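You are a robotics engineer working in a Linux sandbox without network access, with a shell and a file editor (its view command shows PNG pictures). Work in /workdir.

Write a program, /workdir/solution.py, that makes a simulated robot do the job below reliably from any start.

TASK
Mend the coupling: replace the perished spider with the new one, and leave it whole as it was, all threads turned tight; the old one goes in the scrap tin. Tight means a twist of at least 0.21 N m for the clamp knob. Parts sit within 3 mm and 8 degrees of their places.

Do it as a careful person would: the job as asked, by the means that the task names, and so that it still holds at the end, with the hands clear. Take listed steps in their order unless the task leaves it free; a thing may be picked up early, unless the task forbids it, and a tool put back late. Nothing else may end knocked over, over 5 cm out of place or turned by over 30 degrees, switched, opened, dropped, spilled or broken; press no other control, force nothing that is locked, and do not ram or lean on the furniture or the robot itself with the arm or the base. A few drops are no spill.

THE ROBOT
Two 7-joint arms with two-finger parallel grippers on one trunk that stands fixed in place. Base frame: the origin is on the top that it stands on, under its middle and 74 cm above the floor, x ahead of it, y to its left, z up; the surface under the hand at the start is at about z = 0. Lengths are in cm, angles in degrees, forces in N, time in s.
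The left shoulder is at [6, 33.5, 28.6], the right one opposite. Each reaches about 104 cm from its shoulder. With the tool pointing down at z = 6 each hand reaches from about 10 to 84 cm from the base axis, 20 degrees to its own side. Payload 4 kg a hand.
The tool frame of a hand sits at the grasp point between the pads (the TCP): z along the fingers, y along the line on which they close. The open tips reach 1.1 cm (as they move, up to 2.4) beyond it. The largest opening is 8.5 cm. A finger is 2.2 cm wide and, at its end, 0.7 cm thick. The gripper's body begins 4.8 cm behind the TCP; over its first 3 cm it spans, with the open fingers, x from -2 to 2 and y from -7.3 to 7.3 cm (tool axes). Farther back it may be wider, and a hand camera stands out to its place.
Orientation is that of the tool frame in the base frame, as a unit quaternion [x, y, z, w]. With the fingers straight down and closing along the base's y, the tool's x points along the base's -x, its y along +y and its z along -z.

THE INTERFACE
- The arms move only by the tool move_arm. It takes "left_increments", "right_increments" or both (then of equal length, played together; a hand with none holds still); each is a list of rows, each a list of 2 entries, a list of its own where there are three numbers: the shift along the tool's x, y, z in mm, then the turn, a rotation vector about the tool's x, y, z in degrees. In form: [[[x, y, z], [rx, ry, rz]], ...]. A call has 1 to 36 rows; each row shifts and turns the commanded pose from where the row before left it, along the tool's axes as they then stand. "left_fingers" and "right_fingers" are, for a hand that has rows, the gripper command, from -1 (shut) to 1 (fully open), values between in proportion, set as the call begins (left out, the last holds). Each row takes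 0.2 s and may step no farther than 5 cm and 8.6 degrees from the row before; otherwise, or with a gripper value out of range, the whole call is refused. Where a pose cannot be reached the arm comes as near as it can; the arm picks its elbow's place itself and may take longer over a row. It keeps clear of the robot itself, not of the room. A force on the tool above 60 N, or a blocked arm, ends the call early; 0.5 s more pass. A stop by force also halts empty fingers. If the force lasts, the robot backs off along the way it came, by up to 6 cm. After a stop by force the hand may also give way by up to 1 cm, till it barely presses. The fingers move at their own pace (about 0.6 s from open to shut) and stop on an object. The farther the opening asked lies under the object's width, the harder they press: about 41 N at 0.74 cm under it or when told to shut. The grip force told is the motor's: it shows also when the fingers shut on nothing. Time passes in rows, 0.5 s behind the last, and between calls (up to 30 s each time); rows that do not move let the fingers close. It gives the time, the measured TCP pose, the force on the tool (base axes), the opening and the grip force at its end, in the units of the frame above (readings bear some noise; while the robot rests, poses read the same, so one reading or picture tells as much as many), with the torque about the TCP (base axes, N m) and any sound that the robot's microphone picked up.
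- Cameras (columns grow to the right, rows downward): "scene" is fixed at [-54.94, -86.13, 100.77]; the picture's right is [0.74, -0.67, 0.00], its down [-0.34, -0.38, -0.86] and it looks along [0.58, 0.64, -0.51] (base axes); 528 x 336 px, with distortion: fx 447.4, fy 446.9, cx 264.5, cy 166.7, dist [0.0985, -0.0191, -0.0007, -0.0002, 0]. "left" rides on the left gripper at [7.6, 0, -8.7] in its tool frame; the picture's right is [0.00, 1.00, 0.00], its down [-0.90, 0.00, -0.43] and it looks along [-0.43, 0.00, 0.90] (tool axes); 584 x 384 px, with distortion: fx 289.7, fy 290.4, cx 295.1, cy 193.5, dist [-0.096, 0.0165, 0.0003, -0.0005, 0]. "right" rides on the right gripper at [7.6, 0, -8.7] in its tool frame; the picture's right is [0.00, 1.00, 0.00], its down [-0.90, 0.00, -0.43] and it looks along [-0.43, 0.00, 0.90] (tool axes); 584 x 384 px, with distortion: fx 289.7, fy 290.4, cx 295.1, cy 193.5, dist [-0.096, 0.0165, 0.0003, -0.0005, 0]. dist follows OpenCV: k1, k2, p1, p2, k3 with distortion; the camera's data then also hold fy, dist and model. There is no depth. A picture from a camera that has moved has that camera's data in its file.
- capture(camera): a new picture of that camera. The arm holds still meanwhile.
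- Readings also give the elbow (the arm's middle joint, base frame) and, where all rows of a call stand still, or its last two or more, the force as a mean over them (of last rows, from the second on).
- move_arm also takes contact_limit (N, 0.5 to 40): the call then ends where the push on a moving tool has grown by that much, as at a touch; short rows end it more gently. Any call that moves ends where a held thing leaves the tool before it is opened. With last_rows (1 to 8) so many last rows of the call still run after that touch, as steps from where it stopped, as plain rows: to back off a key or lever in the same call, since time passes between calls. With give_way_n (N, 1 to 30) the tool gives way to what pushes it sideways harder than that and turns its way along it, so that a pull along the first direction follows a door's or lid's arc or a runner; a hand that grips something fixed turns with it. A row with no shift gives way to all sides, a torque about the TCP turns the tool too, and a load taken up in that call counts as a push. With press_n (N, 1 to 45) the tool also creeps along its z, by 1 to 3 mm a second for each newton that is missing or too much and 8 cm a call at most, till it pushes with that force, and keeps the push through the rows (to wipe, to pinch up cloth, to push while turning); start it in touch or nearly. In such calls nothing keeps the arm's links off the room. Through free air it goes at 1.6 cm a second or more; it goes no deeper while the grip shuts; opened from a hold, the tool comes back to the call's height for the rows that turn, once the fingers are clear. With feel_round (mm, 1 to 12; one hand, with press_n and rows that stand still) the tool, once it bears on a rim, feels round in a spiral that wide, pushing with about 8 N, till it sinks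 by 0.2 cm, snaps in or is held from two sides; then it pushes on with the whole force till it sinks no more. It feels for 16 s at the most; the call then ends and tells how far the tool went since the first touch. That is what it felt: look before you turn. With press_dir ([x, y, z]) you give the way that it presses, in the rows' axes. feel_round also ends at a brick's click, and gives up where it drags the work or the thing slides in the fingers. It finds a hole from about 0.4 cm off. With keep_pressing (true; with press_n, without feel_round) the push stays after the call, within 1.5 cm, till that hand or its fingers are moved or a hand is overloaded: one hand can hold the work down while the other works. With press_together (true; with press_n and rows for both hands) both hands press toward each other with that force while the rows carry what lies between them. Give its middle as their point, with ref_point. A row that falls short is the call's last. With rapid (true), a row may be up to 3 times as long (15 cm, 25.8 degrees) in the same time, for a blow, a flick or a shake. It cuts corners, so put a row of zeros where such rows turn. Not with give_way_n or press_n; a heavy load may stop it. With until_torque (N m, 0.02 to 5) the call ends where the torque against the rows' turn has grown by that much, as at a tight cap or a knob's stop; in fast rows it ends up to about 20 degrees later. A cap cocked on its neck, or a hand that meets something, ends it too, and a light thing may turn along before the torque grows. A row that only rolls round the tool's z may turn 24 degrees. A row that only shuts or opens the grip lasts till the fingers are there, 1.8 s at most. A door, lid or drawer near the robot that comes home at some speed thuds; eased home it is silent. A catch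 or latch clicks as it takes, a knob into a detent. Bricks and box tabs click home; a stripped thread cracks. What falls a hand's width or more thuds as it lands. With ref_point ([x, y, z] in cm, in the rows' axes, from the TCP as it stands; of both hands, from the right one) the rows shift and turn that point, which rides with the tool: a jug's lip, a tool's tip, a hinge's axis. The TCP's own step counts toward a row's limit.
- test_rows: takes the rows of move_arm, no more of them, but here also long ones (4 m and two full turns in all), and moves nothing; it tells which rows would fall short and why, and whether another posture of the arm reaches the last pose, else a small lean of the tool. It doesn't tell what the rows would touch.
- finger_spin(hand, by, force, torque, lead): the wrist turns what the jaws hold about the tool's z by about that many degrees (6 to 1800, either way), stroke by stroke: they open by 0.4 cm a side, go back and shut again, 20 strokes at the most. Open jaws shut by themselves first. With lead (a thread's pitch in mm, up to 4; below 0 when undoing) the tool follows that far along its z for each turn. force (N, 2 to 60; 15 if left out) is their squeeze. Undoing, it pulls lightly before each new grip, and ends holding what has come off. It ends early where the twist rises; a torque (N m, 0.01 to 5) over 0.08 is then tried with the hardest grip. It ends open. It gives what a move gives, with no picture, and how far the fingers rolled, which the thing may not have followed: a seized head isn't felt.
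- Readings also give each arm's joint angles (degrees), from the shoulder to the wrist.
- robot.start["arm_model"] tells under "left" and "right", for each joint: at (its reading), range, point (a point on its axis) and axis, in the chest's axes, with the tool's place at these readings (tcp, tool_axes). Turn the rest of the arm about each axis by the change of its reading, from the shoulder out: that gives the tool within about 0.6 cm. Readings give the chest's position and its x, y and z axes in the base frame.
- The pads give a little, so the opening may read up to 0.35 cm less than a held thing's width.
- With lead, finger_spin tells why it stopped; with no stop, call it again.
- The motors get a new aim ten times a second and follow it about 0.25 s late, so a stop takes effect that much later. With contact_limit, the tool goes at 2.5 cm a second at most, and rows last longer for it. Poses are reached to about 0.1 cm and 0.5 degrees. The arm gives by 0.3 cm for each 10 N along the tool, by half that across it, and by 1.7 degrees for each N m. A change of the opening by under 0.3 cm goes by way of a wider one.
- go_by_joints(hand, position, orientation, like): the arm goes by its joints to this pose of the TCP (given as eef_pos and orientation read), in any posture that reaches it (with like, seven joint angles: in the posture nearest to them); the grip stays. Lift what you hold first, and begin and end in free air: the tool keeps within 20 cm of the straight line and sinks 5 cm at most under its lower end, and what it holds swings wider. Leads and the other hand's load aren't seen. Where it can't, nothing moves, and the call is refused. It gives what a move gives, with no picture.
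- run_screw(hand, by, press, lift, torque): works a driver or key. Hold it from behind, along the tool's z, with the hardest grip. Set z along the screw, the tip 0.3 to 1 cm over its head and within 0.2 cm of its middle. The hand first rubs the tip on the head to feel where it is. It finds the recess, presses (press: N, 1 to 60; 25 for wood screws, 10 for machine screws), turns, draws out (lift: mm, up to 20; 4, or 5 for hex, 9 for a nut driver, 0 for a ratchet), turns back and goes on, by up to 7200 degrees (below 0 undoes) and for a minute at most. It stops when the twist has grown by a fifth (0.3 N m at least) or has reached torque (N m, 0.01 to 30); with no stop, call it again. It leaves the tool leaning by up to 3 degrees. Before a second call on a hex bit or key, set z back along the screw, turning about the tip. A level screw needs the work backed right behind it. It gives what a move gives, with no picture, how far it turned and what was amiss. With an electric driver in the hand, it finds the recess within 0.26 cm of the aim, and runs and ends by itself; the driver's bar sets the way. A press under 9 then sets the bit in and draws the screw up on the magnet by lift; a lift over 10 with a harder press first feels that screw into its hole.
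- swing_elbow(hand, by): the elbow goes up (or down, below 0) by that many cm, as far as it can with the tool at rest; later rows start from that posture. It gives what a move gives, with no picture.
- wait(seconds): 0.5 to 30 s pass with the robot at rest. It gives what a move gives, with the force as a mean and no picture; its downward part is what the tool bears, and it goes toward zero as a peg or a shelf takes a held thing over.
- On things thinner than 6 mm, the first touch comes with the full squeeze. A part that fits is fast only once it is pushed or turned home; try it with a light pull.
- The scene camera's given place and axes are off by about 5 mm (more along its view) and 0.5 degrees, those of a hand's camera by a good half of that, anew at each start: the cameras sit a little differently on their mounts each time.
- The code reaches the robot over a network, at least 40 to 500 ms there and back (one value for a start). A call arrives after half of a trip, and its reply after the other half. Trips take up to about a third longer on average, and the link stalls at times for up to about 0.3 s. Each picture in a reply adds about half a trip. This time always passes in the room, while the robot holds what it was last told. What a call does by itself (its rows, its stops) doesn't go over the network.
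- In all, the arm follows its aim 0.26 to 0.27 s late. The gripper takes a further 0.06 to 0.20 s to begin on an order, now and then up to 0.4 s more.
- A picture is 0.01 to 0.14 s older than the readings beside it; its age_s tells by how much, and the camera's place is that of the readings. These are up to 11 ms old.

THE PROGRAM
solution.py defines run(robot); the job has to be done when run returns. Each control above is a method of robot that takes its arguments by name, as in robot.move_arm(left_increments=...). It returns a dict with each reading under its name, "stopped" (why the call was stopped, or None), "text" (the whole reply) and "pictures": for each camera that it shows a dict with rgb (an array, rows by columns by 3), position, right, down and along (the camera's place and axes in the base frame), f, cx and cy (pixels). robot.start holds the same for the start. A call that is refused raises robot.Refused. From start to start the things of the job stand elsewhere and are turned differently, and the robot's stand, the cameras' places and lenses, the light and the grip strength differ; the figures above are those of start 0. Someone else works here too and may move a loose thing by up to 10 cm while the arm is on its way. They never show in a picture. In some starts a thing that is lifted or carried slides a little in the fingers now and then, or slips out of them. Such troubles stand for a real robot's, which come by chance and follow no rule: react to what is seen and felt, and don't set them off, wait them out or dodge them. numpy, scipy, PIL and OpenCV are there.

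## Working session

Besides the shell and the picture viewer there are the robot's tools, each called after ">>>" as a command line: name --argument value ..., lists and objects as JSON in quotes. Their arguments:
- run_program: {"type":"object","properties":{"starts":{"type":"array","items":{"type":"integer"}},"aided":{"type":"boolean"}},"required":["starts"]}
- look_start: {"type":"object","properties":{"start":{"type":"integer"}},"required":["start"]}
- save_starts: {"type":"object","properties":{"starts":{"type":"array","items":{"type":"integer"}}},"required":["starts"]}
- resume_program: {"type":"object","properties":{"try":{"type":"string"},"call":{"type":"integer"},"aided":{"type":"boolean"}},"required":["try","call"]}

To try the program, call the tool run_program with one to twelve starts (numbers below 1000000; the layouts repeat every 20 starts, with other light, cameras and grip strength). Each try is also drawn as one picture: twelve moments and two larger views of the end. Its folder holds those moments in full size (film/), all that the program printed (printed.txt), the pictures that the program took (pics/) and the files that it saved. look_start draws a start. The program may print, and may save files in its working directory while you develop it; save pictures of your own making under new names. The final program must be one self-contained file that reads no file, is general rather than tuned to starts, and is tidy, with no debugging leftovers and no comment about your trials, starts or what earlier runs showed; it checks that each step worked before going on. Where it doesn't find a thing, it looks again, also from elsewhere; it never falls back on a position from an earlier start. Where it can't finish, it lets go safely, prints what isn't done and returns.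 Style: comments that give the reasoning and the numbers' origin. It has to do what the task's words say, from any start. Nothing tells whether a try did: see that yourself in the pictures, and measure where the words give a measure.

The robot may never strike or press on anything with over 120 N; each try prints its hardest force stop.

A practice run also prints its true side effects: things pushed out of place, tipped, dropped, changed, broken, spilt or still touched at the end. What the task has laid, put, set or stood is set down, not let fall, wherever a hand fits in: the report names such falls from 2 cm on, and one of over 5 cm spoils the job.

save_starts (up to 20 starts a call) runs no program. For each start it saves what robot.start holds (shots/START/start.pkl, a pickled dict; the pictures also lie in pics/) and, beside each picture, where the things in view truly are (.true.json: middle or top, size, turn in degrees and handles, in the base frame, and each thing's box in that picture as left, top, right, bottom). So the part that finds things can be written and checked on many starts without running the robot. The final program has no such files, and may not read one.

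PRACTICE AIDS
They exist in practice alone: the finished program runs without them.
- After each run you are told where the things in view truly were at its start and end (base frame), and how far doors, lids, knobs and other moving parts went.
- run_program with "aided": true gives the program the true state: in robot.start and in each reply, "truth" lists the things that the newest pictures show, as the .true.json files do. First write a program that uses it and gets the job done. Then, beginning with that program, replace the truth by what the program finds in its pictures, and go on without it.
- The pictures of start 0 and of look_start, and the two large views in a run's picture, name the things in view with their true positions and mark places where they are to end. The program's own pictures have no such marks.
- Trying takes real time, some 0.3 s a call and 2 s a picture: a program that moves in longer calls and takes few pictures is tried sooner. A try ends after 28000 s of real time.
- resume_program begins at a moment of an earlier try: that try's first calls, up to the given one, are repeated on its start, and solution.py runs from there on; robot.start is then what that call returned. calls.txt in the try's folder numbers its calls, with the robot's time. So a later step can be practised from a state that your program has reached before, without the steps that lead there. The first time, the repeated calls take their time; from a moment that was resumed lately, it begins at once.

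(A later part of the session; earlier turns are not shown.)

>>> run_program --starts '[0,2,3,4,5,6,9,10,11,12,16,19]' --aided true

```text
start 0: the program ran to its end; ended at 396 s after 247 calls; force stops 0; side effects: none; picture: runs/008_start0/film.png
truly, at the start (base frame, cm): new spider middle [21.8, 7.4, 2.1], turned 24.0 degrees; pulley hub middle [29.5, 29.0, 11.3], turned -90.0 degrees; clamp knob middle [29.5, 29.0, 14.6], turned -90.0 degrees; perished spider middle [29.5, 29.0, 9.9], turned -90.0 degrees; cpl scrap top [38.0, 9.0, 1.8], turned -90.0 degrees; lid middle [62.5, -8.0, 17.3], turned -90.0 degrees; spray can middle [62.5, -8.0, 8.9], turned -90.0 degrees; scrap tin middle [38.0, 9.0, 2.8], turned -90.0 degrees; coupling leaflet middle [56.7, 23.5, 13.3], turned -91.0 degrees; oil pump middle [29.5, 29.0, 7.8], turned -90.0 degrees; coupling board middle [29.5, 29.0, 1.3], turned -90.0 degrees; ear defenders middle [56.5, -24.0, 4.1], turned -110.0 degrees
truly, at the end (base frame, cm): new spider middle [29.5, 29.0, 9.9], turned 30.0 degrees; pulley hub middle [29.5, 29.0, 11.3], turned -90.0 degrees; clamp knob middle [29.5, 29.0, 14.6], turned -45.0 degrees; perished spider middle [38.0, 9.0, 2.5], turned -90.0 degrees; cpl scrap top [38.0, 9.0, 1.8], turned -90.0 degrees; oil pump middle [29.5, 29.0, 7.8], turned -90.0 degrees; coupling board middle [29.5, 29.0, 1.3], turned -90.0 degrees; scrap tin middle [38.0, 9.0, 2.8], turned -90.0 degrees; coupling leaflet middle [56.7, 23.5, 13.3], turned -91.0 degrees; ear defenders middle [56.5, -24.0, 4.1], turned -110.0 degrees; lid middle [62.5, -8.0, 17.3], turned -90.0 degrees

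start 2: the program ran to its end; ended at 427 s after 262 calls; force stops 0; side effects: none; picture: runs/008_start2/film.png
truly, at the start (base frame, cm): new spider middle [24.7, 0.6, 2.1], turned 122.0 degrees; pulley hub middle [34.5, 24.0, 11.3], turned -90.0 degrees; clamp knob middle [34.5, 24.0, 14.6], turned -90.0 degrees; perished spider middle [34.5, 24.0, 9.9], turned -90.0 degrees; cpl scrap top [41.9, 2.9, 1.8], turned 47.0 degrees; scrap tin middle [41.9, 2.9, 2.8], turned 47.0 degrees; lid middle [67.5, -13.0, 17.3], turned -90.0 degrees; oil pump middle [34.5, 24.0, 7.8], turned -90.0 degrees; spray can middle [67.5, -13.0, 8.9], turned -90.0 degrees; coupling board middle [34.5, 24.0, 1.3], turned -90.0 degrees; coupling leaflet middle [62.5, 24.8, 13.3], turned -88.0 degrees; ear defenders middle [61.5, -29.0, 4.1], turned -110.0 degrees
truly, at the end (base frame, cm): new spider middle [34.5, 24.0, 9.9], turned 149.0 degrees; pulley hub middle [34.5, 23.9, 11.3], turned -92.0 degrees; clamp knob middle [34.5, 24.0, 14.6], turned -47.0 degrees; perished spider middle [41.8, 2.8, 2.5], turned -90.0 degrees; cpl scrap top [41.9, 2.9, 1.8], turned 47.0 degrees; oil pump middle [34.5, 24.0, 7.8], turned -90.0 degrees; coupling board middle [34.5, 24.0, 1.3], turned -90.0 degrees; scrap tin middle [41.9, 2.9, 2.8], turned 47.0 degrees; coupling leaflet middle [62.5, 24.8, 13.3], turned -88.0 degrees; ear defenders middle [61.5, -29.0, 4.1], turned -110.0 degrees; lid middle [67.5, -13.0, 17.3], turned -90.0 degrees

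start 3: the program ran to its end; ended at 430 s after 256 calls; force stops 0; side effects: none; picture: runs/008_start3/film.png
truly, at the start (base frame, cm): new spider middle [24.0, 6.1, 2.1], turned -30.0 degrees; pulley hub middle [29.5, 29.0, 11.3], turned -90.0 degrees; clamp knob middle [29.5, 29.0, 14.6], turned -90.0 degrees; perished spider middle [29.5, 29.0, 9.9], turned -90.0 degrees; cpl scrap top [38.0, 9.0, 1.8], turned -90.0 degrees; lid middle [62.5, -8.0, 17.3], turned -90.0 degrees; scrap tin middle [38.0, 9.0, 2.8], turned -90.0 degrees; coupling leaflet middle [58.0, 34.8, 13.3], turned -90.0 degrees; spray can middle [62.5, -8.0, 8.9], turned -90.0 degrees; oil pump middle [29.5, 29.0, 7.8], turned -90.0 degrees; coupling board middle [29.5, 29.0, 1.3], turned -90.0 degrees; ear defenders middle [56.5, -24.0, 4.1], turned -110.0 degrees
truly, at the end (base frame, cm): new spider middle [25.0, 6.0, 2.1], turned -42.0 degrees; pulley hub middle [34.1, 61.8, 3.5], turned 93.0 degrees; clamp knob middle [29.6, 29.0, 14.6], turned -20.0 degrees; perished spider middle [37.9, 9.1, 2.5], turned -90.0 degrees; cpl scrap top [38.0, 9.0, 1.8], turned -90.0 degrees; oil pump middle [29.6, 29.0, 7.8], turned -90.0 degrees; coupling board middle [29.5, 29.0, 1.3], turned -90.0 degrees; scrap tin middle [38.0, 9.0, 2.8], turned -90.0 degrees; coupling leaflet middle [58.0, 34.8, 13.3], turned -90.0 degrees; ear defenders middle [56.5, -24.0, 4.1], turned -110.0 degrees; lid middle [62.5, -8.0, 17.3], turned -90.0 degrees

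start 4: the program ran to its end; ended at 450 s after 287 calls; force stops 0; side effects: none; picture: runs/008_start4/film.png
truly, at the start (base frame, cm): new spider middle [39.1, 23.0, 2.1], turned 100.0 degrees; pulley hub middle [29.5, 29.0, 11.3], turned -90.0 degrees; clamp knob middle [29.5, 29.0, 14.6], turned -90.0 degrees; perished spider middle [29.5, 29.0, 9.9], turned -90.0 degrees; cpl scrap top [38.0, 9.0, 1.8], turned -90.0 degrees; lid middle [62.5, -8.0, 17.3], turned -90.0 degrees; flask cup middle [61.5, 87.0, 23.2], turned -90.0 degrees; spray can middle [62.5, -8.0, 8.9], turned -90.0 degrees; scrap tin middle [38.0, 9.0, 2.8], turned -90.0 degrees; enamel mug middle [57.5, 76.0, 4.0], turned -140.0 degrees; vacuum flask middle [61.5, 87.0, 12.7], turned -90.0 degrees; coupling leaflet middle [56.3, 39.2, 13.3], turned -90.0 degrees; ear defenders middle [56.5, -24.0, 4.1], turned -110.0 degrees
truly, at the end (base frame, cm): new spider middle [29.6, 29.0, 9.9], turned 90.0 degrees; pulley hub middle [29.5, 29.0, 11.4], turned -90.0 degrees; clamp knob middle [42.8, 50.6, 2.6], turned -135.0 degrees; perished spider middle [38.1, 8.9, 2.5], turned -90.0 degrees; cpl scrap top [38.0, 9.0, 1.8], turned -90.0 degrees; scrap tin middle [38.0, 9.0, 2.8], turned -90.0 degrees; oil pump middle [29.5, 29.0, 7.8], turned -90.0 degrees; coupling board middle [29.5, 29.0, 1.3], turned -90.0 degrees; ear defenders middle [56.5, -24.0, 4.1], turned -110.0 degrees; lid middle [62.5, -8.0, 17.3], turned -90.0 degrees

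start 5: the program ran to its end; ended at 412 s after 254 calls; force stops 0; side effects: none; picture: runs/008_start5/film.png
truly, at the start (base frame, cm): new spider middle [26.9, 1.3, 2.1], turned -49.0 degrees; pulley hub middle [29.5, 29.0, 11.3], turned -90.0 degrees; clamp knob middle [29.5, 29.0, 14.6], turned -90.0 degrees; perished spider middle [29.5, 29.0, 9.9], turned -90.0 degrees; cpl scrap top [38.0, 9.0, 1.8], turned -90.0 degrees; lid middle [62.5, -8.0, 17.3], turned -90.0 degrees; scrap tin middle [38.0, 9.0, 2.8], turned -90.0 degrees; spray can middle [62.5, -8.0, 8.9], turned -90.0 degrees; flask cup middle [61.5, 87.0, 23.2], turned -90.0 degrees; oil pump middle [29.5, 29.0, 7.8], turned -90.0 degrees; ear defenders middle [56.5, -24.0, 4.1], turned -110.0 degrees; coupling leaflet middle [56.7, 30.1, 13.3], turned -91.0 degrees; coupling board middle [29.5, 29.0, 1.3], turned -90.0 degrees; enamel mug middle [57.5, 76.0, 4.0], turned -140.0 degrees; vacuum flask middle [61.5, 87.0, 12.7], turned -90.0 degrees
truly, at the end (base frame, cm): new spider middle [29.5, 29.0, 9.9], turned -30.0 degrees; pulley hub middle [29.6, 29.1, 11.3], turned -90.0 degrees; clamp knob middle [29.6, 29.0, 14.6], turned -53.0 degrees; perished spider middle [38.0, 9.1, 2.5], turned -90.0 degrees; cpl scrap top [38.0, 9.0, 1.8], turned -90.0 degrees; oil pump middle [29.6, 29.0, 7.8], turned -90.0 degrees; coupling board middle [29.5, 29.0, 1.3], turned -90.0 degrees; scrap tin middle [38.0, 9.0, 2.8], turned -90.0 degrees; coupling leaflet middle [56.7, 30.1, 13.3], turned -91.0 degrees; ear defenders middle [56.5, -24.0, 4.1], turned -110.0 degrees; lid middle [62.5, -8.0, 17.3], turned -90.0 degrees

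start 6: the program ran to its end; ended at 485 s after 246 calls; force stops 0; side effects: none; picture: runs/008_start6/film.png
truly, at the start (base frame, cm): new spider middle [21.9, 13.7, 2.1], turned -88.0 degrees; pulley hub middle [29.5, 29.0, 11.3], turned -90.0 degrees; clamp knob middle [29.5, 29.0, 14.6], turned -90.0 degrees; perished spider middle [29.5, 29.0, 9.9], turned -90.0 degrees; cpl scrap top [38.0, 9.0, 1.8], turned -90.0 degrees; scrap tin middle [38.0, 9.0, 2.8], turned -90.0 degrees; lid middle [62.5, -8.0, 17.3], turned -90.0 degrees; coupling leaflet middle [57.1, 23.8, 13.3], turned -88.0 degrees; oil pump middle [29.5, 29.0, 7.8], turned -90.0 degrees; spray can middle [62.5, -8.0, 8.9], turned -90.0 degrees; coupling board middle [29.5, 29.0, 1.3], turned -90.0 degrees; ear defenders middle [56.5, -24.0, 4.1], turned -110.0 degrees
truly, at the end (base frame, cm): new spider middle [29.5, 29.0, 9.9], turned -92.0 degrees; pulley hub middle [29.5, 29.0, 11.3], turned -93.0 degrees; clamp knob middle [29.5, 29.0, 14.6], turned -46.0 degrees; perished spider middle [37.9, 9.0, 2.5], turned -90.0 degrees; cpl scrap top [38.0, 9.0, 1.8], turned -90.0 degrees; oil pump middle [29.5, 29.0, 7.8], turned -90.0 degrees; coupling board middle [29.5, 29.0, 1.3], turned -90.0 degrees; scrap tin middle [38.0, 9.0, 2.8], turned -90.0 degrees; coupling leaflet middle [57.1, 23.8, 13.3], turned -88.0 degrees; ear defenders middle [56.5, -24.0, 4.1], turned -110.0 degrees

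start 9: the program ran to its end; ended at 470 s after 254 calls; force stops 0; side effects: none; picture: runs/008_start9/film.png
truly, at the start (base frame, cm): new spider middle [21.6, 8.2, 2.1], turned 4.0 degrees; pulley hub middle [29.5, 29.0, 11.3], turned -90.0 degrees; clamp knob middle [29.5, 29.0, 14.6], turned -90.0 degrees; perished spider middle [29.5, 29.0, 9.9], turned -90.0 degrees; cpl scrap top [38.0, 9.0, 1.8], turned -90.0 degrees; scrap tin middle [38.0, 9.0, 2.8], turned -90.0 degrees; lid middle [62.5, -8.0, 17.3], turned -90.0 degrees; spray can middle [62.5, -8.0, 8.9], turned -90.0 degrees; oil pump middle [29.5, 29.0, 7.8], turned -90.0 degrees; coupling board middle [29.5, 29.0, 1.3], turned -90.0 degrees; ear defenders middle [56.5, -24.0, 4.1], turned -110.0 degrees; coupling leaflet middle [58.7, 35.3, 13.3], turned -90.0 degrees
truly, at the end (base frame, cm): new spider middle [21.8, 8.7, 2.1], turned 4.0 degrees; pulley hub middle [29.6, 29.1, 11.3], turned -90.0 degrees; clamp knob middle [29.6, 29.1, 14.6], turned -45.0 degrees; perished spider middle [29.5, 29.1, 9.9], turned -90.0 degrees; cpl scrap top [38.0, 9.0, 1.8], turned -90.0 degrees; oil pump middle [29.6, 29.1, 7.8], turned -90.0 degrees; coupling board middle [29.5, 29.0, 1.3], turned -90.0 degrees; scrap tin middle [38.0, 9.0, 2.8], turned -90.0 degrees; coupling leaflet middle [58.7, 35.3, 13.3], turned -90.0 degrees; ear defenders middle [56.5, -24.0, 4.1], turned -110.0 degrees; lid middle [62.5, -8.0, 17.3], turned -90.0 degrees

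start 10: the program ran to its end; ended at 504 s after 257 calls; force stops 0; side effects: none; picture: runs/008_start10/film.png
truly, at the start (base frame, cm): new spider middle [27.5, 1.3, 2.1], turned 81.0 degrees; pulley hub middle [29.5, 29.0, 11.3], turned -90.0 degrees; clamp knob middle [29.5, 29.0, 14.6], turned -90.0 degrees; perished spider middle [29.5, 29.0, 9.9], turned -90.0 degrees; cpl scrap top [38.0, 9.0, 1.8], turned -90.0 degrees; scrap tin middle [38.0, 9.0, 2.8], turned -90.0 degrees; lid middle [62.5, -8.0, 17.3], turned -90.0 degrees; coupling leaflet middle [57.4, 22.5, 13.3], turned -89.0 degrees; spray can middle [62.5, -8.0, 8.9], turned -90.0 degrees; oil pump middle [29.5, 29.0, 7.8], turned -90.0 degrees; coupling board middle [29.5, 29.0, 1.3], turned -90.0 degrees; ear defenders middle [56.5, -24.0, 4.1], turned -110.0 degrees
truly, at the end (base frame, cm): new spider middle [29.5, 29.1, 9.9], turned 90.0 degrees; pulley hub middle [29.5, 29.0, 11.3], turned -90.0 degrees; clamp knob middle [29.5, 29.0, 14.6], turned -49.0 degrees; perished spider middle [38.1, 9.0, 2.5], turned -90.0 degrees; cpl scrap top [38.0, 9.0, 1.8], turned -90.0 degrees; oil pump middle [29.5, 29.0, 7.8], turned -90.0 degrees; coupling board middle [29.5, 29.0, 1.3], turned -90.0 degrees; scrap tin middle [38.0, 9.0, 2.8], turned -90.0 degrees; coupling leaflet middle [57.4, 22.5, 13.3], turned -89.0 degrees; ear defenders middle [56.5, -24.0, 4.1], turned -110.0 degrees; lid middle [62.5, -8.0, 17.3], turned -90.0 degrees

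start 11: the program ran to its end; ended at 503 s after 267 calls; force stops 0; side effects: none; picture: runs/008_start11/film.png
truly, at the start (base frame, cm): new spider middle [24.8, 3.0, 2.1], turned 131.0 degrees; pulley hub middle [29.5, 29.0, 11.3], turned -90.0 degrees; clamp knob middle [29.5, 29.0, 14.6], turned -90.0 degrees; perished spider middle [29.5, 29.0, 9.9], turned -90.0 degrees; cpl scrap top [38.0, 9.0, 1.8], turned -90.0 degrees; lid middle [62.5, -8.0, 17.3], turned -90.0 degrees; scrap tin middle [38.0, 9.0, 2.8], turned -90.0 degrees; spray can middle [62.5, -8.0, 8.9], turned -90.0 degrees; oil pump middle [29.5, 29.0, 7.8], turned -90.0 degrees; ear defenders middle [56.5, -24.0, 4.1], turned -110.0 degrees; coupling board middle [29.5, 29.0, 1.3], turned -90.0 degrees; coupling leaflet middle [56.6, 33.6, 13.3], turned -91.0 degrees
truly, at the end (base frame, cm): new spider middle [29.5, 29.1, 9.9], turned 150.0 degrees; pulley hub middle [29.5, 29.1, 11.3], turned -90.0 degrees; clamp knob middle [29.5, 29.1, 14.6], turned -47.0 degrees; perished spider middle [38.0, 9.0, 2.5], turned -90.0 degrees; cpl scrap top [38.0, 9.0, 1.8], turned -90.0 degrees; oil pump middle [29.5, 29.1, 7.8], turned -90.0 degrees; coupling board middle [29.5, 29.0, 1.3], turned -90.0 degrees; scrap tin middle [38.0, 9.0, 2.8], turned -90.0 degrees; coupling leaflet middle [56.6, 33.6, 13.3], turned -91.0 degrees; ear defenders middle [56.5, -24.0, 4.1], turned -110.0 degrees; lid middle [62.5, -8.0, 17.3], turned -90.0 degrees

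start 12: the program ran to its end; ended at 429 s after 267 calls; force stops 0; side effects: none; picture: runs/008_start12/film.png
truly, at the start (base frame, cm): new spider middle [26.5, 17.5, 2.1], turned -63.0 degrees; pulley hub middle [29.5, 29.0, 11.3], turned -90.0 degrees; clamp knob middle [29.5, 29.0, 14.6], turned -90.0 degrees; perished spider middle [29.5, 29.0, 9.9], turned -90.0 degrees; cpl scrap top [38.0, 9.0, 1.8], turned -90.0 degrees; lid middle [62.5, -8.0, 17.3], turned -90.0 degrees; scrap tin middle [38.0, 9.0, 2.8], turned -90.0 degrees; oil pump middle [29.5, 29.0, 7.8], turned -90.0 degrees; spray can middle [62.5, -8.0, 8.9], turned -90.0 degrees; coupling leaflet middle [57.2, 25.2, 13.3], turned -93.0 degrees; coupling board middle [29.5, 29.0, 1.3], turned -90.0 degrees; ear defenders middle [56.5, -24.0, 4.1], turned -110.0 degrees
truly, at the end (base frame, cm): new spider middle [28.5, 18.3, 2.1], turned -64.0 degrees; pulley hub middle [29.5, 29.0, 11.2], turned -90.0 degrees; clamp knob middle [29.5, 29.0, 14.5], turned 39.0 degrees; perished spider middle [37.9, 9.0, 2.5], turned -90.0 degrees; cpl scrap top [38.0, 9.0, 1.8], turned -90.0 degrees; oil pump middle [29.5, 29.0, 7.8], turned -90.0 degrees; coupling board middle [29.5, 29.0, 1.3], turned -90.0 degrees; scrap tin middle [38.0, 9.0, 2.8], turned -90.0 degrees; coupling leaflet middle [57.2, 25.2, 13.3], turned -93.0 degrees; ear defenders middle [56.5, -24.0, 4.1], turned -110.0 degrees; lid middle [62.5, -8.0, 17.3], turned -90.0 degrees

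start 16: the program ran to its end; ended at 509 s after 268 calls; force stops 0; side effects: none; picture: runs/008_start16/film.png
truly, at the start (base frame, cm): new spider middle [22.5, 3.2, 2.1], turned -30.0 degrees; pulley hub middle [29.5, 29.0, 11.3], turned -90.0 degrees; clamp knob middle [29.5, 29.0, 14.6], turned -90.0 degrees; perished spider middle [29.5, 29.0, 9.9], turned -90.0 degrees; cpl scrap top [38.0, 9.0, 1.8], turned -90.0 degrees; lid middle [62.5, -8.0, 17.3], turned -90.0 degrees; scrap tin middle [38.0, 9.0, 2.8], turned -90.0 degrees; oil pump middle [29.5, 29.0, 7.8], turned -90.0 degrees; coupling leaflet middle [57.9, 34.2, 13.3], turned -88.0 degrees; spray can middle [62.5, -8.0, 8.9], turned -90.0 degrees
truly, at the end (base frame, cm): new spider middle [29.5, 28.9, 9.9], turned 30.0 degrees; pulley hub middle [29.5, 28.9, 11.3], turned -90.0 degrees; clamp knob middle [29.5, 28.9, 14.6], turned -47.0 degrees; perished spider middle [37.9, 9.0, 2.5], turned -90.0 degrees; cpl scrap top [38.0, 9.0, 1.8], turned -90.0 degrees; oil pump middle [29.5, 28.9, 7.8], turned -90.0 degrees; coupling board middle [29.5, 29.0, 1.3], turned -90.0 degrees; scrap tin middle [38.0, 9.0, 2.8], turned -90.0 degrees; coupling leaflet middle [57.9, 34.2, 13.3], turned -88.0 degrees; ear defenders middle [56.5, -24.0, 4.1], turned -110.0 degrees; lid middle [62.5, -8.0, 17.3], turned -90.0 degrees

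start 19: the program ran to its end; ended at 392 s after 260 calls; force stops 0; side effects: none; picture: runs/008_start19/film.png
truly, at the start (base frame, cm): new spider middle [24.6, 1.5, 2.1], turned 62.0 degrees; pulley hub middle [29.5, 29.0, 11.3], turned -90.0 degrees; clamp knob middle [29.5, 29.0, 14.6], turned -90.0 degrees; perished spider middle [29.5, 29.0, 9.9], turned -90.0 degrees; cpl scrap top [38.0, 9.0, 1.8], turned -90.0 degrees; scrap tin middle [38.0, 9.0, 2.8], turned -90.0 degrees; lid middle [62.5, -8.0, 17.3], turned -90.0 degrees; oil pump middle [29.5, 29.0, 7.8], turned -90.0 degrees; spray can middle [62.5, -8.0, 8.9], turned -90.0 degrees; coupling leaflet middle [56.7, 31.9, 13.3], turned -90.0 degrees; coupling board middle [29.5, 29.0, 1.3], turned -90.0 degrees
truly, at the end (base frame, cm): new spider middle [29.6, 29.1, 9.9], turned 90.0 degrees; pulley hub middle [29.5, 29.0, 11.3], turned -90.0 degrees; clamp knob middle [29.6, 29.0, 14.6], turned -43.0 degrees; perished spider middle [38.1, 9.0, 2.5], turned -90.0 degrees; cpl scrap top [38.0, 9.0, 1.8], turned -90.0 degrees; oil pump middle [29.6, 29.0, 7.8], turned -90.0 degrees; coupling board middle [29.5, 29.0, 1.3], turned -90.0 degrees; scrap tin middle [38.0, 9.0, 2.8], turned -90.0 degrees; coupling leaflet middle [56.7, 31.9, 13.3], turned -90.0 degrees; ear defenders middle [56.5, -24.0, 4.1], turned -110.0 degrees
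```

```bash
cd /workdir; ls; ls dev runs runs/008_start0; cat dev/lib1.py; cat dev/e6.py
```

```text
dev
pics
runs
shots
solution.py
start0
tmp
dev:
ba0.py
ba1.py
e1.py
e2.py
e3.py
e4.py
e5.py
e6.py
lib0.py
lib1.py
mont.py
vis.py

runs:
002_start0
003_start0
004_start0
005_start13
005_start19
005_start6
005_start8
006_start10
006_start13
006_start14
006_start19
006_start4
006_start5
006_start6
006_start8
007_start0
007_start8
008_start0
008_start10
008_start11
008_start12
008_start16
008_start19
008_start2
008_start3
008_start4
008_start5
008_start6
008_start9

runs/008_start0:
b0.pkl
calls.txt
film
film.png
g0.pkl
g1.pkl
g2.pkl
g3.pkl
h0.pkl
h1.pkl
h2.pkl
h3.pkl
h4.pkl
h5.pkl
j0.pkl
j1.pkl
j2.pkl
j3.pkl
j4.pkl
k0.pkl
k1.pkl
k2.pkl
k3.pkl
log.txt
n0_0.pkl
n1.pkl
n2.pkl
n3.pkl
n4.pkl
n5.pkl
n6.pkl
o0.pkl
o1.pkl
o2.pkl
o3.pkl
pics
printed.txt
s0.pkl
solution.py
t0.pkl
t1.pkl
t2.pkl
import math, time, pickle
import numpy as np, cv2
from scipy.spatial.transform import Rotation as Rot
np.set_printoptions(precision=3, suppress=True, linewidth=200)
def down(yaw=0.0, pitch=0.0):
    R = np.diag([-1.0, 1.0, -1.0])
    return Rot.from_euler('z', yaw, degrees=True).as_matrix() @ Rot.from_euler('y', -pitch, degrees=True).as_matrix() @ R
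import builtins
_LOG = open('log.txt', 'w')
def print(*a): builtins.print(*a, file=_LOG, flush=True)
STILL = [[0, 0, 0], [0, 0, 0]]
class Arm:
    def __init__(s, robot, name):
        s.robot, s.name = robot, name
        s.take(robot.start); s.sync()
    def sync(s): s.cp, s.cR = s.p.copy(), s.R.copy()
    def take(s, r):
        s.r = r
        n = s.name
        s.p = np.array(r[n + '_eef_pos'], float)
        s.R = Rot.from_quat(r[n + '_orientation']).as_matrix()
        s.f = np.array(r[n + '_contact_force']); s.t = np.array(r[n + '_ft_torque'])
        s.w = r[n + '_gripper_width']; s.q = r[n + '_joint angles']; s.gf = r[n + '_grip_force']
        return r
    def rows(s, p, R, step=4.0, turn=8.0, nmin=1, ease=True):
        d = np.asarray(p, float) - s.cp
        rv = Rot.from_matrix(s.cR.T @ R).as_rotvec()
        n = max(nmin, int(math.ceil(np.linalg.norm(d) / step)), int(math.ceil(np.degrees(np.linalg.norm(rv)) / turn)))
        w = np.r_[0.5, np.ones(n - 1), 0.5, 0.2] if ease and n > 1 else np.ones(n)
        w = w / w.sum()
        out = []; Ri = s.cR
        for k in w:
            out.append([(Ri.T @ d * k * 10).tolist(), np.degrees(rv * k).tolist()])
            Ri = Ri @ Rot.from_rotvec(rv * k).as_matrix()
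        return out
    def go(s, p, R=None, fingers=None, step=4.0, turn=8.0, nmin=1, ease=True, rest=0, **kw):
        R = s.cR if R is None else R
        rows = s.rows(p, R, step, turn, nmin, ease) + [STILL] * rest
        for i in range(0, len(rows), 36):
            s.move(rows[i:i + 36], fingers, **kw)
            if s.r['stopped']: break
        s.log('go')
        return s.r
    def move(s, rows, fingers=None, **kw):
        a = {s.name + '_increments': rows}
        if fingers is not None: a[s.name + '_fingers'] = fingers
        s.take(s.robot.move_arm(**a, **kw))
        p0 = s.cp.copy()
        for t, rv in rows:
            s.cp = s.cp + s.cR @ np.array(t) / 10
            s.cR = s.cR @ Rot.from_rotvec(np.radians(rv)).as_matrix()
        if s.r['stopped']:
            d = s.cp - p0
            if np.linalg.norm(d) > 1e-6 and all(np.allclose(rv, 0, atol=1e-6) for t, rv in rows):
                d /= np.linalg.norm(d); s.cp = p0 + d * ((s.p - p0) @ d)
            else: s.sync()
        return s.r
    def grip(s, v, n=1):
        s.move([STILL] * n, v); s.log('grip', v)
    def log(s, *a):
        print('[%.1f]' % s.r['clock'], s.name[0], *a, '| p', s.p, 'e', (s.p - s.cp).round(2), np.degrees(Rot.from_matrix(s.R @ s.cR.T).as_rotvec()).round(2), 'f', s.f, 't', s.t, 'w', s.w, s.gf, 'q', np.round(s.q).astype(int), (s.r['stopped'] or '')[:110])
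    def shot(s, tag, cam=None):
        cam = cam or s.name
        r = s.robot.capture(camera=cam)
        pic = r['pictures'][cam]
        pickle.dump(dict(pic=pic, p=s.p, R=s.R, w=s.w, truth=r.get('truth')), open(tag + '.pkl', 'wb'))
        return pic
def truth(r, name):
    for t in r['truth']:
        if t['name'] == name: return t
def extra(r):
    return [l for l in r['text'].split('\n') if not l.startswith(('left_', 'right_', 'chest', 'clock'))]
def tr(r, *names):
    print('   TRUE', '; '.join('%s %s %s %s' % (t['name'], t.get('centre'), t['yaw'], t.get('tilt')) for t in r.get('truth', []) if t['name'] in names))
ALL = ('clamp knob', 'pulley hub', 'perished spider', 'new spider')

def wrap(a, period=360.0): return (a + period / 2) % period - period / 2
def turn_to(A, p, yaw1, pitch=0):
    sh = np.array(A.robot.start['arm_model'][A.name]['point'][1])
    az = lambda x: math.degrees(math.atan2(x[1] - sh[1], x[0] - sh[0]))
    y = A.cR[:, 1]; yaw0 = math.degrees(math.atan2(y[1], y[0])) - 90
    est = az(A.cp) - 180 + A.q[6] * (-1 if A.name == 'left' else 1)
    yaw0 = est + wrap(yaw0 - est)
    yaw1 = az(p) - 180 + wrap(yaw1 - az(p) + 180)
    n = int(abs(yaw1 - yaw0) // 170) + 1
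    p0 = A.cp.copy()
    for i in range(1, n + 1):
        A.go(p0 + (np.array(p) - p0) * i / n, down(yaw0 + (yaw1 - yaw0) * i / n, pitch))
def roll(A, deg, lead=0.0, per=24.0, **kw):
    n = int(math.ceil(abs(deg) / per))
    A.move([[[0, 0, lead * deg / 360 / n], [0, 0, deg / n]]] * n, **kw)
    A.log('roll', deg)
def settle(A, p, R, n=4, tol=0.045):
    p = np.array(p, float)
    A.go(p, R)
    for i in range(n):
        e = A.p - p; e[2] = 0
        if np.linalg.norm(e) < tol: break
        A.go(A.cp - 0.7 * e, R)
def width(w): return min(1, w / 8.52 * 2 - 1)
def run(robot):
    k = np.array(truth(robot.start, 'clamp knob')['centre'])
    side = 1 if k[1] > 0 else -1
    A = Arm(robot, 'left' if side > 0 else 'right'); B = Arm(robot, 'right' if side > 0 else 'left')
    sh = np.array(robot.start['arm_model'][A.name]['point'][1])
    az = lambda x: math.degrees(math.atan2(x[1] - sh[1], x[0] - sh[0]))
    known = {}
    def T(name=None):
        for t in A.r['truth']: known[t['name']] = t
        tr(A.r, *ALL)
        return known.get(name)
    def shot(tag):
        A.shot(tag); A.take(robot.wait(seconds=0.5)); T()
    def P(xy, z): return np.array([xy[0], xy[1], z], float)
    def lower(z, lim=3):
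        d = A.cp[2] - z
        A.go(P(A.cp, z), contact_limit=lim, nmin=int(d / 0.2) + 1, ease=False); T()
    turn_to(B, [35, -side * 30, 38], -180)
    turn_to(A, [35, side * 30, 38], -180); shot('s0')
    mid = az(k) - 180
    turn_to(A, P(k, 22), mid - 100); A.grip(width(4.4)); shot('k0')
    settle(A, P(k, 16.3), down(mid - 100))
    for i in range(14):
        A.grip(-1 if i == 0 else width(2.5))
        roll(A, -200, 1.25)
        if i >= 9:
            z0 = A.p[2]; c0 = A.cp.copy()
            A.go(A.cp + [0, 0, 0.5], contact_limit=6, nmin=5, ease=False); T()
            if not A.r['stopped']: break
            A.go(c0)
        A.grip(width(4.2)); roll(A, 200)
    shot('k1')
    A.go(A.cp + [0, 0, 1.5])
    kp = k[:2] + [5, 14]; hp = k[:2] + [5, 23]
    turn_to(A, P(kp, 18.5), -180); T()
    A.go(P(kp, 5.2)); shot('k2'); lower(3.3); A.grip(width(4.6)); A.go(P(kp, 8)); shot('k3')
    A.go(P(kp, 20), fingers=width(7.2))
    k = np.array(T('pulley hub')['centre'])
    A.go(P(k, 18)); shot('h0')
    settle(A, P(k, 13.3), down(-180)); shot('h1'); A.grip(-1); shot('h2')
    A.go(P(A.cp, 19.2), step=1.5); shot('h3')
    A.go(P(hp, 19.2)); T(); A.go(P(hp, 6.4)); shot('h4'); lower(4.4); A.grip(width(7.2)); A.go(P(hp, 9)); shot('h5')
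    A.go(P(hp, 20)); A.go(P(k, 18), down(-210), fingers=width(6.6)); shot('o0')
    k = np.array(T('oil pump')['centre'])
    settle(A, P(k, 11.6), down(-210)); shot('o1'); A.grip(width(4.8)); shot('o2')
    A.go(P(A.cp, 18), step=1.2); shot('o3')
    tin = np.array(T('scrap tin')['centre'])
    A.go(P(tin, 18)); shot('t0'); tin = np.array(T('scrap tin')['centre'])
    A.go(P(tin, 18)); A.go(P(tin, 5.4)); shot('t1'); lower(3.4); A.grip(width(6.4)); A.go(P(tin, 12)); shot('t2')
    A.go(P(tin, 20))
    A.go(P(k, 17)); shot('b0'); A.go(P(k, 20))
    sp = T('new spider')
    if np.linalg.norm(np.array(sp['centre'][:2]) - sh[:2]) < 24.5: return
    for i in range(3):
        c = np.array(sp['centre']); y = az(c) - 180; y = y + wrap(sp['yaw'] - y, 60)
        A.go(P(c, A.cp[2]), down(y), fingers=width(6.8)); A.go(P(c, 8)); shot('n0_%d' % i)
        sp = T('new spider')
        if np.linalg.norm(np.array(sp['centre']) - c) < 0.2: break
    settle(A, P(c, 3.95), down(y)); shot('n1'); A.grip(width(4.7)); shot('n2')
    A.go(P(c, 18)); T()
    A.go(P(k, 18), down(-210)); shot('n3')
    k = np.array(T('oil pump')['centre'])
    def aim(name, z, R):
        o = np.array(T(name)['centre']) - A.p
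        print('offset', o)
        settle(A, P(k - o, z), R)
    aim('new spider', 17.2, down(-210)); shot('n4')
    lower(11.4, 4); shot('n5'); A.grip(width(6.6)); A.go(P(A.cp, 17)); shot('n6'); A.go(P(A.cp, 20))
    c = np.array(T('pulley hub')['centre'])
    A.go(P(c, 20), down(-180), fingers=width(7.2)); A.go(P(c, 9)); shot('g0'); c = np.array(T('pulley hub')['centre'])
    settle(A, P(c, 5.4), down(-180)); A.grip(-1); A.go(P(c, 19.2)); T(); A.go(P(k, 19.2)); shot('g1')
    aim('pulley hub', 18.6, down(-180)); lower(12.8, 5); shot('g2'); A.grip(width(7.2)); A.go(P(A.cp, 18)); shot('g3'); A.go(P(A.cp, 20))
    c = np.array(T('clamp knob')['centre'])
    A.go(P(c, 20), down(-180), fingers=width(4.6)); A.go(P(c, 8)); shot('j0'); c = np.array(T('clamp knob')['centre'])
    settle(A, P(c, 4.3), down(-180)); A.grip(width(2.5)); A.go(P(c, 18.5)); T()
    turn_to(A, P(k, 18.5), mid + 100); shot('j1')
    aim('clamp knob', 17.6, down(mid + 100)); lower(16.2, 4); shot('j2')
    for i in range(14):
        if i < 2:
            roll(A, 200, 0, per=12, press_n=4); A.sync()
        else: roll(A, 200, 1.25, until_torque=0.1)
        T()
        if A.r['stopped']: break
        if i < 2:
            c0 = A.cp.copy()
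            A.go(A.cp + [0, 0, 0.4], contact_limit=6, nmin=4, ease=False); T(); A.go(c0)
        A.grip(width(4.2)); roll(A, -200); A.grip(width(2.5))
    shot('j3')
    A.grip(-1)
    for i in range(25):
        A.move([[[0, 0, 0], [0, 0, 3]]]); A.log('tight')
        if abs(A.t[2]) > 0.36: break
    T()
    A.grip(width(5)); A.go(P(A.cp, 21)); shot('j4')
```

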